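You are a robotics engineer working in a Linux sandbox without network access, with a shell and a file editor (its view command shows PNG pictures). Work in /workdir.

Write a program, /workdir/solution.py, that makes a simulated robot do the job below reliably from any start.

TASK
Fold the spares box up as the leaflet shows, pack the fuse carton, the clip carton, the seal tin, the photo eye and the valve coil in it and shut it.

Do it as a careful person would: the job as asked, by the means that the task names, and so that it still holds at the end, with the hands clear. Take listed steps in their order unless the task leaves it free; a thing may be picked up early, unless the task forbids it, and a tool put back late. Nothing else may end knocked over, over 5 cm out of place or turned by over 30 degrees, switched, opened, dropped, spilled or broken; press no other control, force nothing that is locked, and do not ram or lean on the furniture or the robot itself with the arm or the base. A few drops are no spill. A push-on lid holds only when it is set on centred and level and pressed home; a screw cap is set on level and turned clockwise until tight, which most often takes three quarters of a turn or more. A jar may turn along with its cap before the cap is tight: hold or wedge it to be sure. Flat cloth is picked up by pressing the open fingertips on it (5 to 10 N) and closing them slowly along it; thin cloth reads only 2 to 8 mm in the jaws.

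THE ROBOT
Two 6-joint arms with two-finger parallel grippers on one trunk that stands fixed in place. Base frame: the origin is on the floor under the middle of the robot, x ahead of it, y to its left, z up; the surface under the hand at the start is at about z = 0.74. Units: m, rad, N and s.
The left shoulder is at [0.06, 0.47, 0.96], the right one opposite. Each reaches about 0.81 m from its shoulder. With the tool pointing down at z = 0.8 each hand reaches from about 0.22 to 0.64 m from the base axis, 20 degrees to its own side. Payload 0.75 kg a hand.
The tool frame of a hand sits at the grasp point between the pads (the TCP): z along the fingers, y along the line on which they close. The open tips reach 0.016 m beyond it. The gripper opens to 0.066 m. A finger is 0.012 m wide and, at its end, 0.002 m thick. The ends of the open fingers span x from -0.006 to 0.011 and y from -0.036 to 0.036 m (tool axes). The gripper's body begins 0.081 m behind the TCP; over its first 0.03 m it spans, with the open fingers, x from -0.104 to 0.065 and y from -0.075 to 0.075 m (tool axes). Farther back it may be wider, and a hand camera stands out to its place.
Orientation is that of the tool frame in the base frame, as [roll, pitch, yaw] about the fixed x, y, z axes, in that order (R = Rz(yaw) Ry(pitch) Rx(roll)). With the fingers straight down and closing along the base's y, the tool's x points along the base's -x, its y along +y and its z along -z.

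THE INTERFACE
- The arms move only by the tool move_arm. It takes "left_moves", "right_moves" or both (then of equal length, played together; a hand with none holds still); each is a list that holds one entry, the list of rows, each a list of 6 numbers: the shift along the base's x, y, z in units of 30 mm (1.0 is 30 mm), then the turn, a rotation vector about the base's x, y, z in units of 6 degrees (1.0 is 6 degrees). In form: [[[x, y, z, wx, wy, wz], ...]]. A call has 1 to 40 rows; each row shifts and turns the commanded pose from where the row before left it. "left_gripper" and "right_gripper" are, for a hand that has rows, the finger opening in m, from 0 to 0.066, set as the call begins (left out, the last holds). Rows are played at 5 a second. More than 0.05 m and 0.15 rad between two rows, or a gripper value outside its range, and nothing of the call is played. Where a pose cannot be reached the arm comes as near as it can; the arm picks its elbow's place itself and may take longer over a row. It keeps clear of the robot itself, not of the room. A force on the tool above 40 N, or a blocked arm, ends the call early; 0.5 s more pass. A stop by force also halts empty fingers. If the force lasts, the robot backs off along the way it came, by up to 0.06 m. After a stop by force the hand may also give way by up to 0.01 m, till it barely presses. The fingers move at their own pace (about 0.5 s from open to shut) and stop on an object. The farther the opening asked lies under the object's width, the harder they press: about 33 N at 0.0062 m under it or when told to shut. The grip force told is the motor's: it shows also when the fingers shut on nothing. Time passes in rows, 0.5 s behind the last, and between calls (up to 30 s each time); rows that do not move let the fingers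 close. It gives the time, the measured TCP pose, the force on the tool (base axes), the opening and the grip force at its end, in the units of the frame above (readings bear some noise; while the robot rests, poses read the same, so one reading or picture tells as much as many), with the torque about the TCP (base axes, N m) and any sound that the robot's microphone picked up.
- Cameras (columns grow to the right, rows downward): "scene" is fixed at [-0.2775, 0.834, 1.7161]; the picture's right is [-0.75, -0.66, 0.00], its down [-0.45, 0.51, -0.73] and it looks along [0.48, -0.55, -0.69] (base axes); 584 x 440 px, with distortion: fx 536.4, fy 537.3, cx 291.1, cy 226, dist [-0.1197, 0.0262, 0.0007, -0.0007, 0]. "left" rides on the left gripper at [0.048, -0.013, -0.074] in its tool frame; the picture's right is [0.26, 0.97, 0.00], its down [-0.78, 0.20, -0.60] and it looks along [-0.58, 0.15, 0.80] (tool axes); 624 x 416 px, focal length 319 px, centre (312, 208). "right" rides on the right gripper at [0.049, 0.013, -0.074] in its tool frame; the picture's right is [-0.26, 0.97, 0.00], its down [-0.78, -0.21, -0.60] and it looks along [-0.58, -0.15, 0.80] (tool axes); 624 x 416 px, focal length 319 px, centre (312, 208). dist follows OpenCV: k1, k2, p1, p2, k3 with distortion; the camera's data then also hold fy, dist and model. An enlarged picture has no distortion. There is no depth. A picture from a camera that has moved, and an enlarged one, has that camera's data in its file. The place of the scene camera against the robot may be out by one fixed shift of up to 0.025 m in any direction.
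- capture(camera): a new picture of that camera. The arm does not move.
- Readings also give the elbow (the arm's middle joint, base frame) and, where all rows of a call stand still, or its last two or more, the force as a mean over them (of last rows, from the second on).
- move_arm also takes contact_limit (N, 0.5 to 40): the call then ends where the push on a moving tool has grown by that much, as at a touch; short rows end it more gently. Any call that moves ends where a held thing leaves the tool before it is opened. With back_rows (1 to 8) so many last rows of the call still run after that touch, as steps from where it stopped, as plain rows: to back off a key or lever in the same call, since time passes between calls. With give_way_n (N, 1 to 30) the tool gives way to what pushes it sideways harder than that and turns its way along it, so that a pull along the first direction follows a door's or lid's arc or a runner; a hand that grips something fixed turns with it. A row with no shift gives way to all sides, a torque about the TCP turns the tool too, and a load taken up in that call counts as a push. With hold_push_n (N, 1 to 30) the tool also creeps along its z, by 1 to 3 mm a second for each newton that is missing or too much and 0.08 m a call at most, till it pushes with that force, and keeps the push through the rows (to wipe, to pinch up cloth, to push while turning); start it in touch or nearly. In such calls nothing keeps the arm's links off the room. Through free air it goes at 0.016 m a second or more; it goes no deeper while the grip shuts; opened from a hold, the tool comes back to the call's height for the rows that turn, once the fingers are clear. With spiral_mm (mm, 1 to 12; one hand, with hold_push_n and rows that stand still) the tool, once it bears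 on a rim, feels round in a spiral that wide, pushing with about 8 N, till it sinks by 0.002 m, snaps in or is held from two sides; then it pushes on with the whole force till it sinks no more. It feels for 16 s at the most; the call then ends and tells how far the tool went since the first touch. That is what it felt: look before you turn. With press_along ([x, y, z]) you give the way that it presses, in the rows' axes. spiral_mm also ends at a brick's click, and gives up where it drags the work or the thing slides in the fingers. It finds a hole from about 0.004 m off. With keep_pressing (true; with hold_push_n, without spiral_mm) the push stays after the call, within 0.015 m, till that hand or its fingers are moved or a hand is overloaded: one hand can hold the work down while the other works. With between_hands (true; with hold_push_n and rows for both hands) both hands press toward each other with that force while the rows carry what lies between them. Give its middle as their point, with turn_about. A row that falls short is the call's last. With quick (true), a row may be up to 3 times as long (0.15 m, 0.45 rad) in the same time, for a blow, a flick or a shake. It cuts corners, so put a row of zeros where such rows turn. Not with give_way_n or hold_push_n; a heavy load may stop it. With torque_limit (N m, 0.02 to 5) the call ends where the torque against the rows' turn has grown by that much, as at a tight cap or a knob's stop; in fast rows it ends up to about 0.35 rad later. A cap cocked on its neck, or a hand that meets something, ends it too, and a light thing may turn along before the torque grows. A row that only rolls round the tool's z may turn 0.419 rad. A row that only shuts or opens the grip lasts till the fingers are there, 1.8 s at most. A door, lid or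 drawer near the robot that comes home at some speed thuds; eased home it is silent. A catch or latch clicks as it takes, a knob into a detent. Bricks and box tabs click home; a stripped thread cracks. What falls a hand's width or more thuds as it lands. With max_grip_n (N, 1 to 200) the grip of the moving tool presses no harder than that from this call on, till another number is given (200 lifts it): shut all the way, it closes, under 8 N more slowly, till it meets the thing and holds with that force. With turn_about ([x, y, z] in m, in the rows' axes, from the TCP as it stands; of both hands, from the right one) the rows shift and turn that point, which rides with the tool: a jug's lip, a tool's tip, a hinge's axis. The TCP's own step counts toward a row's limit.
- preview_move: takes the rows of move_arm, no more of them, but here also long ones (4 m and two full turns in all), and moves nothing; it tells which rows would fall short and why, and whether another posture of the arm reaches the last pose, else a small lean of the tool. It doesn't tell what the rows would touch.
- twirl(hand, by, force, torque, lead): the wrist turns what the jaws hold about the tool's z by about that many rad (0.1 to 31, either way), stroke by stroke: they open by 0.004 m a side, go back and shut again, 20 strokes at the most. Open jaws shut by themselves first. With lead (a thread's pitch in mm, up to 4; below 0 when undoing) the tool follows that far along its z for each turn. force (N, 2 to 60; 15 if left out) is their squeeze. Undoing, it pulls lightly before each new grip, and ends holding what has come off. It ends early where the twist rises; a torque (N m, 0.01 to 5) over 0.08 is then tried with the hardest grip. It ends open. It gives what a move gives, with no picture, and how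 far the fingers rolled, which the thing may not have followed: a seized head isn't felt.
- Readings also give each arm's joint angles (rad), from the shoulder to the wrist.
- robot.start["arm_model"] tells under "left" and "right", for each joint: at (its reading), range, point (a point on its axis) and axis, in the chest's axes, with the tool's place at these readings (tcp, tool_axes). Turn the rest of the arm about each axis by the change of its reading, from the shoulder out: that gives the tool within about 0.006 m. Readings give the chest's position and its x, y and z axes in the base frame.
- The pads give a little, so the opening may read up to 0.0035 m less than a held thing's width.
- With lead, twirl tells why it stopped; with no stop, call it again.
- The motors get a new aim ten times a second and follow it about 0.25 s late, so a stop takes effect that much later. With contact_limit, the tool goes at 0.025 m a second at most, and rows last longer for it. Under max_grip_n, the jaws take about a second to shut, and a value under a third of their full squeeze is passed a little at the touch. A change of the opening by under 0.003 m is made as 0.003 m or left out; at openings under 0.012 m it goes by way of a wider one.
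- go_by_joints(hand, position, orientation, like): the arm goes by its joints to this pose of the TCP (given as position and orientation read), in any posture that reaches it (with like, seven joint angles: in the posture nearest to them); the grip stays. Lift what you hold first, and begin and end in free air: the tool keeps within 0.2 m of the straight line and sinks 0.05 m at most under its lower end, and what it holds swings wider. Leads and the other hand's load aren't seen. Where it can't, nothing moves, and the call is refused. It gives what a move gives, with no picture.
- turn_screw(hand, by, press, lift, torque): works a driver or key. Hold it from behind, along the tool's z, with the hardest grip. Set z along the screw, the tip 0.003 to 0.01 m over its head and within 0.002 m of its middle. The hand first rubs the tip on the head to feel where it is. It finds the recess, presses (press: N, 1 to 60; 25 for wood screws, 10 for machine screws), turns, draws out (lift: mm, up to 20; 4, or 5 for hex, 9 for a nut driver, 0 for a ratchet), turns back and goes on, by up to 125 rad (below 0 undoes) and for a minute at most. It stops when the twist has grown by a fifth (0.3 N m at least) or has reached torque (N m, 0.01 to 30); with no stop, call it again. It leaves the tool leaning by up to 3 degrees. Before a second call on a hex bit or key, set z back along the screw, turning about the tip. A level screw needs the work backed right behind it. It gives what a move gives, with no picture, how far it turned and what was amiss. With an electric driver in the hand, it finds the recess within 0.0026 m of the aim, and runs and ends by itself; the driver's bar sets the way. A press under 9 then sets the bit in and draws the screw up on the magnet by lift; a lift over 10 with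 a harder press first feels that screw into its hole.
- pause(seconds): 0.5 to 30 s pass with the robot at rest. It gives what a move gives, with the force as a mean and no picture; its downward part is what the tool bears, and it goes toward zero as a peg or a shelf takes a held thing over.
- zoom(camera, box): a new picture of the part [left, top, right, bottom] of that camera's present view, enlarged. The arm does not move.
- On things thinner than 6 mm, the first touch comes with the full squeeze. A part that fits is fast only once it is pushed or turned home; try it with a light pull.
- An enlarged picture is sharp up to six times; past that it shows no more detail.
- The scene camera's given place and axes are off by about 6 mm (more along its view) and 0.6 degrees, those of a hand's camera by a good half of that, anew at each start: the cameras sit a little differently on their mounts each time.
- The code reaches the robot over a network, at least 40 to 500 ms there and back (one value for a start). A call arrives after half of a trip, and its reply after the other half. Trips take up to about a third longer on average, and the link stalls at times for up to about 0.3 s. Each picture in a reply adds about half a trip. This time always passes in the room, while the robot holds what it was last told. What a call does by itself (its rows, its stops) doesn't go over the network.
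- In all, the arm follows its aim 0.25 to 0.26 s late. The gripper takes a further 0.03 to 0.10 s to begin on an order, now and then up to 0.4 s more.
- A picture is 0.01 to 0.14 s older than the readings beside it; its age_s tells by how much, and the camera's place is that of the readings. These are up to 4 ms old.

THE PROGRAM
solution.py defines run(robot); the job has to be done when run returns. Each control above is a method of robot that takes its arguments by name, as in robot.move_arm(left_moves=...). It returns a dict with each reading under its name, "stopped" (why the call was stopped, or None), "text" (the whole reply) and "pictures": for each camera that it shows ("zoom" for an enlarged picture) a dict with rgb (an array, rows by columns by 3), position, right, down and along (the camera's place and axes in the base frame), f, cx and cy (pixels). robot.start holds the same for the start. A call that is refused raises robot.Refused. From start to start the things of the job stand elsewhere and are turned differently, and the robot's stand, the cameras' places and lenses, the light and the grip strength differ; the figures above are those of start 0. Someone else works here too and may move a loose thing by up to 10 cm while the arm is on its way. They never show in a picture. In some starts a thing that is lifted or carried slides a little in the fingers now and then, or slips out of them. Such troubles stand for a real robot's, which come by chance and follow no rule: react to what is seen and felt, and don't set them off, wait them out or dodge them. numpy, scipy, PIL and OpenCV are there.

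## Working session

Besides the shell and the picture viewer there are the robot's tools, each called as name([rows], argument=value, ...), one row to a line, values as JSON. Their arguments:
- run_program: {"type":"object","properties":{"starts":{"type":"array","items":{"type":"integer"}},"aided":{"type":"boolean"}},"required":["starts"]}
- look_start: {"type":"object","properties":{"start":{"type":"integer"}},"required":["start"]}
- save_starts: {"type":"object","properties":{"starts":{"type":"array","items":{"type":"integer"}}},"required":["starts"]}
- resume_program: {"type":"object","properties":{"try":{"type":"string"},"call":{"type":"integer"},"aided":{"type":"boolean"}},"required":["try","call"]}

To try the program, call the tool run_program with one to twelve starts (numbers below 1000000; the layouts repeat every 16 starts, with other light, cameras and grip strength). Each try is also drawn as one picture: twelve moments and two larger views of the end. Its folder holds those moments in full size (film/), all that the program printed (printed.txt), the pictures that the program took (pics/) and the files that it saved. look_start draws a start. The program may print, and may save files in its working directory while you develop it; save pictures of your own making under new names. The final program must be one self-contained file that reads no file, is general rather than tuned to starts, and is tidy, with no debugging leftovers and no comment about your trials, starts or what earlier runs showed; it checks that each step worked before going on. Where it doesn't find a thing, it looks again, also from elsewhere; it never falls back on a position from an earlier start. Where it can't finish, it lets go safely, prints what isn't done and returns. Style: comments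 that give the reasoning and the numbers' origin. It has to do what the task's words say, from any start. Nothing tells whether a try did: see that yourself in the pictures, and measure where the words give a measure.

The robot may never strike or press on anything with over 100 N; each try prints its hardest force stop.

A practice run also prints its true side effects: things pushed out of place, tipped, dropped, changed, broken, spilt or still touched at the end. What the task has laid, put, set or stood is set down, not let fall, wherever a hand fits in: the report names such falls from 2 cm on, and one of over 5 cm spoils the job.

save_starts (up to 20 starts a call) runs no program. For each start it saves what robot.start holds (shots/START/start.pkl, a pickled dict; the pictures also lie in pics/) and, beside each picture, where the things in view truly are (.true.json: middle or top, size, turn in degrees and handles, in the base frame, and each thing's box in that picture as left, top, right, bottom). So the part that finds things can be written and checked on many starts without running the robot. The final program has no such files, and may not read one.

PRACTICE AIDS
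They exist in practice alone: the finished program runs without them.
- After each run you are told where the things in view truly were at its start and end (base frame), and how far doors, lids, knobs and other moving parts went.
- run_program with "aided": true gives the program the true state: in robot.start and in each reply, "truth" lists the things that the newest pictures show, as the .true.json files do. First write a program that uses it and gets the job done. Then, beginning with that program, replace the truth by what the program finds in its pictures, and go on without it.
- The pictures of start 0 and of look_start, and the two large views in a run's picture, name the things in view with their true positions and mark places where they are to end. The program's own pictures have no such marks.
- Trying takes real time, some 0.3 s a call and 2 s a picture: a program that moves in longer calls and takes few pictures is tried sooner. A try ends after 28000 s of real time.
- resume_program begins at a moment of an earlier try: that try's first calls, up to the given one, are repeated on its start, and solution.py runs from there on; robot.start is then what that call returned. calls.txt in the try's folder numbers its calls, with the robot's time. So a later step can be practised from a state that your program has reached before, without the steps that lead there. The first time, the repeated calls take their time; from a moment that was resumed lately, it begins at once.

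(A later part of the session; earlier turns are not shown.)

```bash
cd /workdir; for r in 052 053 056; do echo "=== $r"; sed -n '3,$p' runs/${r}_start2/solution.py; done; cut -c1-170 runs/053_start2/printed.txt | head -30; echo; cut -c1-170 runs/058_start2/printed.txt | head -40
```

```text
=== 052
def run(robot):
    s,rig=resume(robot,'051_start2','under')
    a=s.lidarm; b=s.frontarm
    G=lambda z:s.grasp((-96.4,-25,z),(0,1,-1.1),(0,1,1))
    ray=lambda t:V(0,cosd(t),sind(t)); H=V(0,81.6,1.5)
    def on_lid(be,ga,r): return H+52.9*ray(be)+r*ray(be+ga)
    def P(be,ga,off=0):
        tilt=38; th=be+ga; return s.hand(on_lid(be,ga,154.6)-2.5*ray(th+90)-np.interp(th,[60,110],[32,20])*ray(max(th,117-tilt))+off*ray(0),-ray(90-tilt),-ray(-tilt),0,(-1,0,0))
    b0=20; g0=0
    rig.play({a:rig.track(a,[P(t,np.interp(t,[b0,b0+15],[g0,g0+12])) for t in np.linspace(b0,90,16)])}); s.rep('back up',a); s.film((0,50,80),0.26)
    for ga in (25,35,45):
        rig.go({a:P(90,ga)},0.008); s.rep('lid',a)
    s.film((0,50,80),0.26)
    rig.play({b:[b.aim]}); rig.play({b:[b.aim]+rig.line(b,backed(G(36),0.13))},{b:0.03},max_grip_n=200); s.rep('let go',b)
    s.ck('half')
    for ga in (55,65,70,75,80,85,90):
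        rig.go({a:P(90,ga)},0.008); s.rep('lid',a)
    s.film(); a.touch=TIP; rig.play({a:[a.aim]*3},push={a:-8*UP}); s.rep('press',a); rig.pause(6); s.ck('shut')
    rig.play({a:[a.aim]+rig.line(a,lifted(a.fk(a.aim),0.1),0.008)}); s.rep('off',a); s.park(a); rig.pause(5); s.film(); s.see(); s.rep('end',a)
=== 053
def run(robot):
    s,rig=resume(robot,'047_start2','wings')
    a=s.lidarm; b=s.frontarm
    s.flap(); s.lift_lid(); P=s.lid_pose
    s.travel(a,P(20,0,122,38,0,22),0.0,high=0.93); s.rep('under',a)
    rig.play({a:rig.track(a,[P(t,np.interp(t,[20,35,80],[0,12,22]),np.interp(t,[50,80],[122,130]),38) for t in np.linspace(20,80,14)])}); s.rep('back up',a); s.ck('up')
    close(s)
def close(s):
    rig=s.rig; a=s.lidarm; b=s.frontarm; P=s.lid_pose
    def straddle(ga,slack=1,r=50):
        B=s.on_lid(90,ga,r,-2.5); dy=83.1+slack-B[1]; dz=min(B[2]-38,np.sqrt(65**2-dy**2),dy*1.15); return P(90,ga,r,np.degrees(np.arctan2(dz,dy)),np.hypot(dy,dz)),np.hypot(dy,dz)/1000
    rig.play({a:rig.track(a,[P(*p) for p in np.linspace((80,22,130,38),(90,28,50,45),9)])}); s.rep('slid down',a)
    for ga,sl in ((36,10),(45,8)):
        T,w=straddle(ga,sl); rig.go({a:T},0.006,{a:w}); s.rep('lid',a)
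    rig.play({b:[b.aim]}); rig.play({b:[b.aim]+rig.line(b,backed(s.side_grip(36),0.13))},{b:0.03},max_grip_n=200); s.rep('let go',b)
    for ga,sl in ((56,4),(66,1)):
        T,w=straddle(ga,sl); rig.go({a:T},0.006,{a:w},tol=0.001); s.rep('lid',a)
    s.see(); s.film(); s.ck('half')
    def Q(ga,fl,d=28,off=0):
        t=90+ga+fl; tip=s.on_lid(90,ga,153.1)+d*ray(t)-(2+off)*ray(t+90); tip[2]=max(tip[2],62)
        return s.grasp(tip+V(0,-3,3),(0,1,-1),(0,1,1))
    s.travel(b,Q(66,70,28,25),0.0,high=0.88); s.rep('before',b)
    for fl in (76,92,108):
        rig.go({b:Q(66,fl)},0.005); s.rep('flap',b)
    s.film()
    for ga in (71,76,81):
        T,w=straddle(ga,0); rig.go({a:T,b:Q(ga,108)},0.005,{a:w}); s.rep('both',b)
    s.film()
    rig.go({b:shifted(Q(81,108),s.vec((0,-0.03,0.03)))}); s.rep('away',b)
    for ga in (86,91):
        T,w=straddle(ga,0); rig.go({a:T},0.005,{a:w}); s.rep('lid',a)
    T=s.grasp((0,-58,56),(0,1,-1.5),(0,1,1)); rig.go({b:lifted(T,0.03)}); b.touch=TIP; rig.play({b:rig.line(b,T,0.008)+[b.ik(T)]},push={b:-8*UP}); s.rep('press',b); rig.pause(6); s.ck('shut')
    rig.play({a:[a.aim]+rig.line(a,backed(a.fk(a.aim),0.06))},{a:OPEN}); s.rep('off',a)
    rig.play({b:[b.aim]+rig.line(b,lifted(T,0.06),0.008)}); s.rep('off',b); s.film()
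    s.park(a); s.park(b); rig.pause(20); s.film(); s.see(); s.rep('end',a)
=== 056
def run(robot):
    s,rig=resume(robot,'053_start2','up')
    close(s)
def close(s):
    rig=s.rig; a=s.lidarm; b=s.frontarm; P=s.lid_pose
    rig.play({a:rig.track(a,[P(*p) for p in np.linspace((80,22,130,38),(90,26,130,38),4)])}); s.rep('lid',a); rig.pause(4)
    rig.play({a:rig.track(a,[P(*p) for p in np.linspace((90,26,130,38),(42,10,130,38),12)])}); s.rep('eased',a)
    rig.play({b:[b.aim]}); rig.play({b:[b.aim]+rig.line(b,backed(s.side_grip(36),0.06))},{b:0.03},max_grip_n=200); s.see(); s.rep('let go',b)
    def H(h,tilt=30): return s.grasp((0,-78+5*cosd(tilt),56+5*sind(tilt)+h),(0,sind(tilt),-cosd(tilt)),(0,1,1))
    rig.go({b:H(15)},grip={b:0.0},tol=0.001); s.see(); rig.go({b:H(6)},tol=0.001); s.rep('above',b); s.ck('above')
    b.touch=TIP; rig.play({b:rig.line(b,H(0),0.004)+[b.ik(H(0))]*2},push={b:np.outer([0,0.3,0.6,1],-16*UP)}); s.rep('held',b); s.see(); s.film()
    rig.play({a:rig.track(a,[P(*p) for p in np.linspace((42,10,130,38),(90,26,125,38),12)])}); s.rep('up',a)
    g0=26
    for g in (40,52,60,64,68,72,76,80):
        rig.play({a:rig.track(a,[P(90,t,np.interp(t,[26,60],[125,115]),38) for t in np.linspace(g0,g,int((g-g0)/3)+2)[1:]])}); g0=g; s.rep('lid',a); s.rep('   ',b)
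    s.film(); s.ck('in')
    rig.play({b:[b.aim]*2}); rig.go({b:backed(H(3),0.05)}); s.rep('away',b)
    a.touch=TIP; rig.play({a:rig.track(a,[P(90,t,125,38) for t in np.linspace(80,92,6)])}); s.rep('down',a); rig.pause(6); s.ck('shut')
    rig.play({a:[a.aim]+rig.line(a,lifted(a.fk(a.aim),0.03),0.005)}); s.see(); s.rep('off',a)
    rig.play({a:s.leave(a,0.98),b:s.leave(b,0.98)}); s.park(a); s.park(b); rig.pause(20); s.film(); s.see(); s.rep('end',a)
slid r [-15, 176, 5] w0/26 [-3, -1, 16] B=(406, -88, 742, 9, 0)
  holder margin 4 [-41. 157.   4.] [ 0.53 39.44 20.05]
turn [57, 57, 57, 57, 56, 56, 55, 55] l [0, 324, 26, 0, 274, 4] w54/13 [-8, 12, 27] flap=35 B=(407, -89, 742, 9, 0)
over l [0, 267, 26, -1, 208, 55] w66/0 [-4, 7, 2] flap=133 B=(406, -89, 742, 8, 0)
eased l [-1, 303, 28, -1, 243, 56] w66/0 [4, -4, -2] flap=80
  holder margin 22 [2. 0. 3.] [ 0.49 46.46 -5.56]
slid r [-3, -1, 3] w0/26 [-2, -6, 17] flap=79 B=(403, -4, 741, 8, 0)
side held r [-95, -29, 33] w2/33 [2, 2, 16] B=(403, -7, 742, 8, 0)
wing held l [-78, 224, 22, -90, 224, 22] w11/0 [-1, 2, 1] B=(403, -7, 742, 7, 0)
lifted l [-90, 132, 120, -94, 132, 120] w4/17 [-3, 12, 4] back=40 lid=24 wingL=95 B=(402, -7, 741, 8, 0)
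down l [-96, 182, 87, -99, 182, 88] w3/13 [6, -4, 0] back=16 lid=21 wingL=90 B=(400, -5, 742, 9, 0)
off l [-74, 184, 131, -104, 186, 132] w30/0 0 back=13 lid=9
under l [-1, 304, 38] w0/24 [-5, 0, 2] 
back up l [1, 67, 172] w0/24 [-4, 4, 0] back=76 lid=29 B=(401, -5, 742, 9, 0)
CKPT 053_start2 up call 452 t 873.3
slid down l [6, 67, 97] w0/24 [1, 1, 3] back=90 lid=23
lid l [3, 96, 52, 3, 57, 96] w59/1 [1, 0, 4] lid=31 B=(401, -7, 741, 8, 0)
lid l [4, 93, 44, 4, 50, 93] w65/0 [-4, 4, 5] lid=40 B=(402, -7, 741, 8, 0)
let go r [-83, -112, 128, -113, -112, 128] w30/0 [3, 4, -4] top=81 inner=98 back=47 lid=17 flap=78 B=(417, -104, 742, 10, 0)
lid l [0, 88, 38, 0, 43, 84] w65/0 [4, -4, -4] back=43 B=(418, -127, 741, 10, 0)
lid l [0, 84, 38, 0, 37, 77] w61/0 [-4, 4, 3] back=41 B=(418, -143, 741, 9, 0)
CKPT 053_start2 half call 465 t None
before r [-2, -102, 115] w0/26 [-5, -1, 1] B=(418, -144, 741, 9, 0)
flap r [0, -83, 95] w0/25 [0, 0, 2] 
flap r [-1, -77, 89] w0/26 [-3, -2, 2] 
flap r [0, -69, 89] w0/25 [-4, -2, 2] 
both r [-1, -73, 75] w0/26 [0, 0, 2] back=37 lid=16 flap=79 B=(410, -302, 741, 3, 0)
both r [1, -74, 63] w0/26 [-4, -1, 2] B=(410, -312, 741, 2, 0)
both r [-1, -73, 60] w0/26 [1, 0, 1] B=(411, -322, 741, 1, 0)
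away r [-1, -104, 92] w0/26 [5, 1, -4] 

above r [0, -77, 62] w0/26 [-5, -3, 2] 
held r [0, -78, 57] w0/25 [0, 0, 19] B=(404, -7, 742, 10, 0)
up l [1, 31, 161] w0/24 [-6, 6, 1] lid=26
slid l [4, 46, 98] w0/24 [0, 0, 5] back=90 lid=40 B=(404, -7, 741, 10, 0)
lid l [4, 97, 43, 4, 50, 88] w66/0 [0, -1, 5] top=82 inner=97 lid=44
lid l [3, 91, 36, 3, 44, 82] w66/0 [-4, 5, 5] lid=55
lid l [0, 83, 38, 0, 37, 78] w61/0 [7, -2, -1] lid=64
   r [0, -78, 57] w0/25 [0, -1, 21] 
CKPT 058_start2 low call 477 t 909.6
before r [0, -92, 94] w0/26 [5, 2, -5] lid=57 flap=76 B=(401, -15, 741, 11, 0)
flap r [0, -84, 91] w0/26 [-4, -5, 2] flap=89 B=(402, -15, 741, 11, 0)
flap r [1, -77, 87] w0/26 [-6, -5, 0] flap=99
flap r [1, -71, 84] w0/26 [-5, -5, 2] lid=56 flap=108
both r [0, -72, 77] w0/25 [2, -1, 1] lid=59 flap=112 B=(402, -18, 741, 11, 0)
    l [-5, 76, 45, -6, 30, 82] w59/2 [-3, 5, 8] 
both r [1, -75, 66] w0/26 [1, -1, 0] back=89 lid=64 flap=111
    l [-5, 77, 44, -5, 28, 79] w60/2 [-2, 3, 9] 
both r [0, -76, 54] w0/25 [2, -1, 0] back=90 lid=68
    l [-5, 76, 43, -5, 26, 74] w60/4 [-3, 3, 12] 
CKPT 058_start2 in call 486 t 920.2
away r [-2, -100, 78] w0/26 [5, 3, -3] back=88 lid=81 flap=94 B=(401, -16, 741, 11, 0)
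press r [3, -54, 54] w0/26 [1, 0, 4] lid=93 flap=87
CKPT 058_start2 shut call 491 t 933.8
off l [-6, 121, 74, -6, 64, 107] w66/0 [5, -5, -4] back=89 lid=94 flap=86
off r [1, -55, 112] w0/26 [1, 0, -4] back=88 B=(401, -16, 742, 11, 0)
end l [21, 455, 223, 5, 392, 227] w66/0 0 
```

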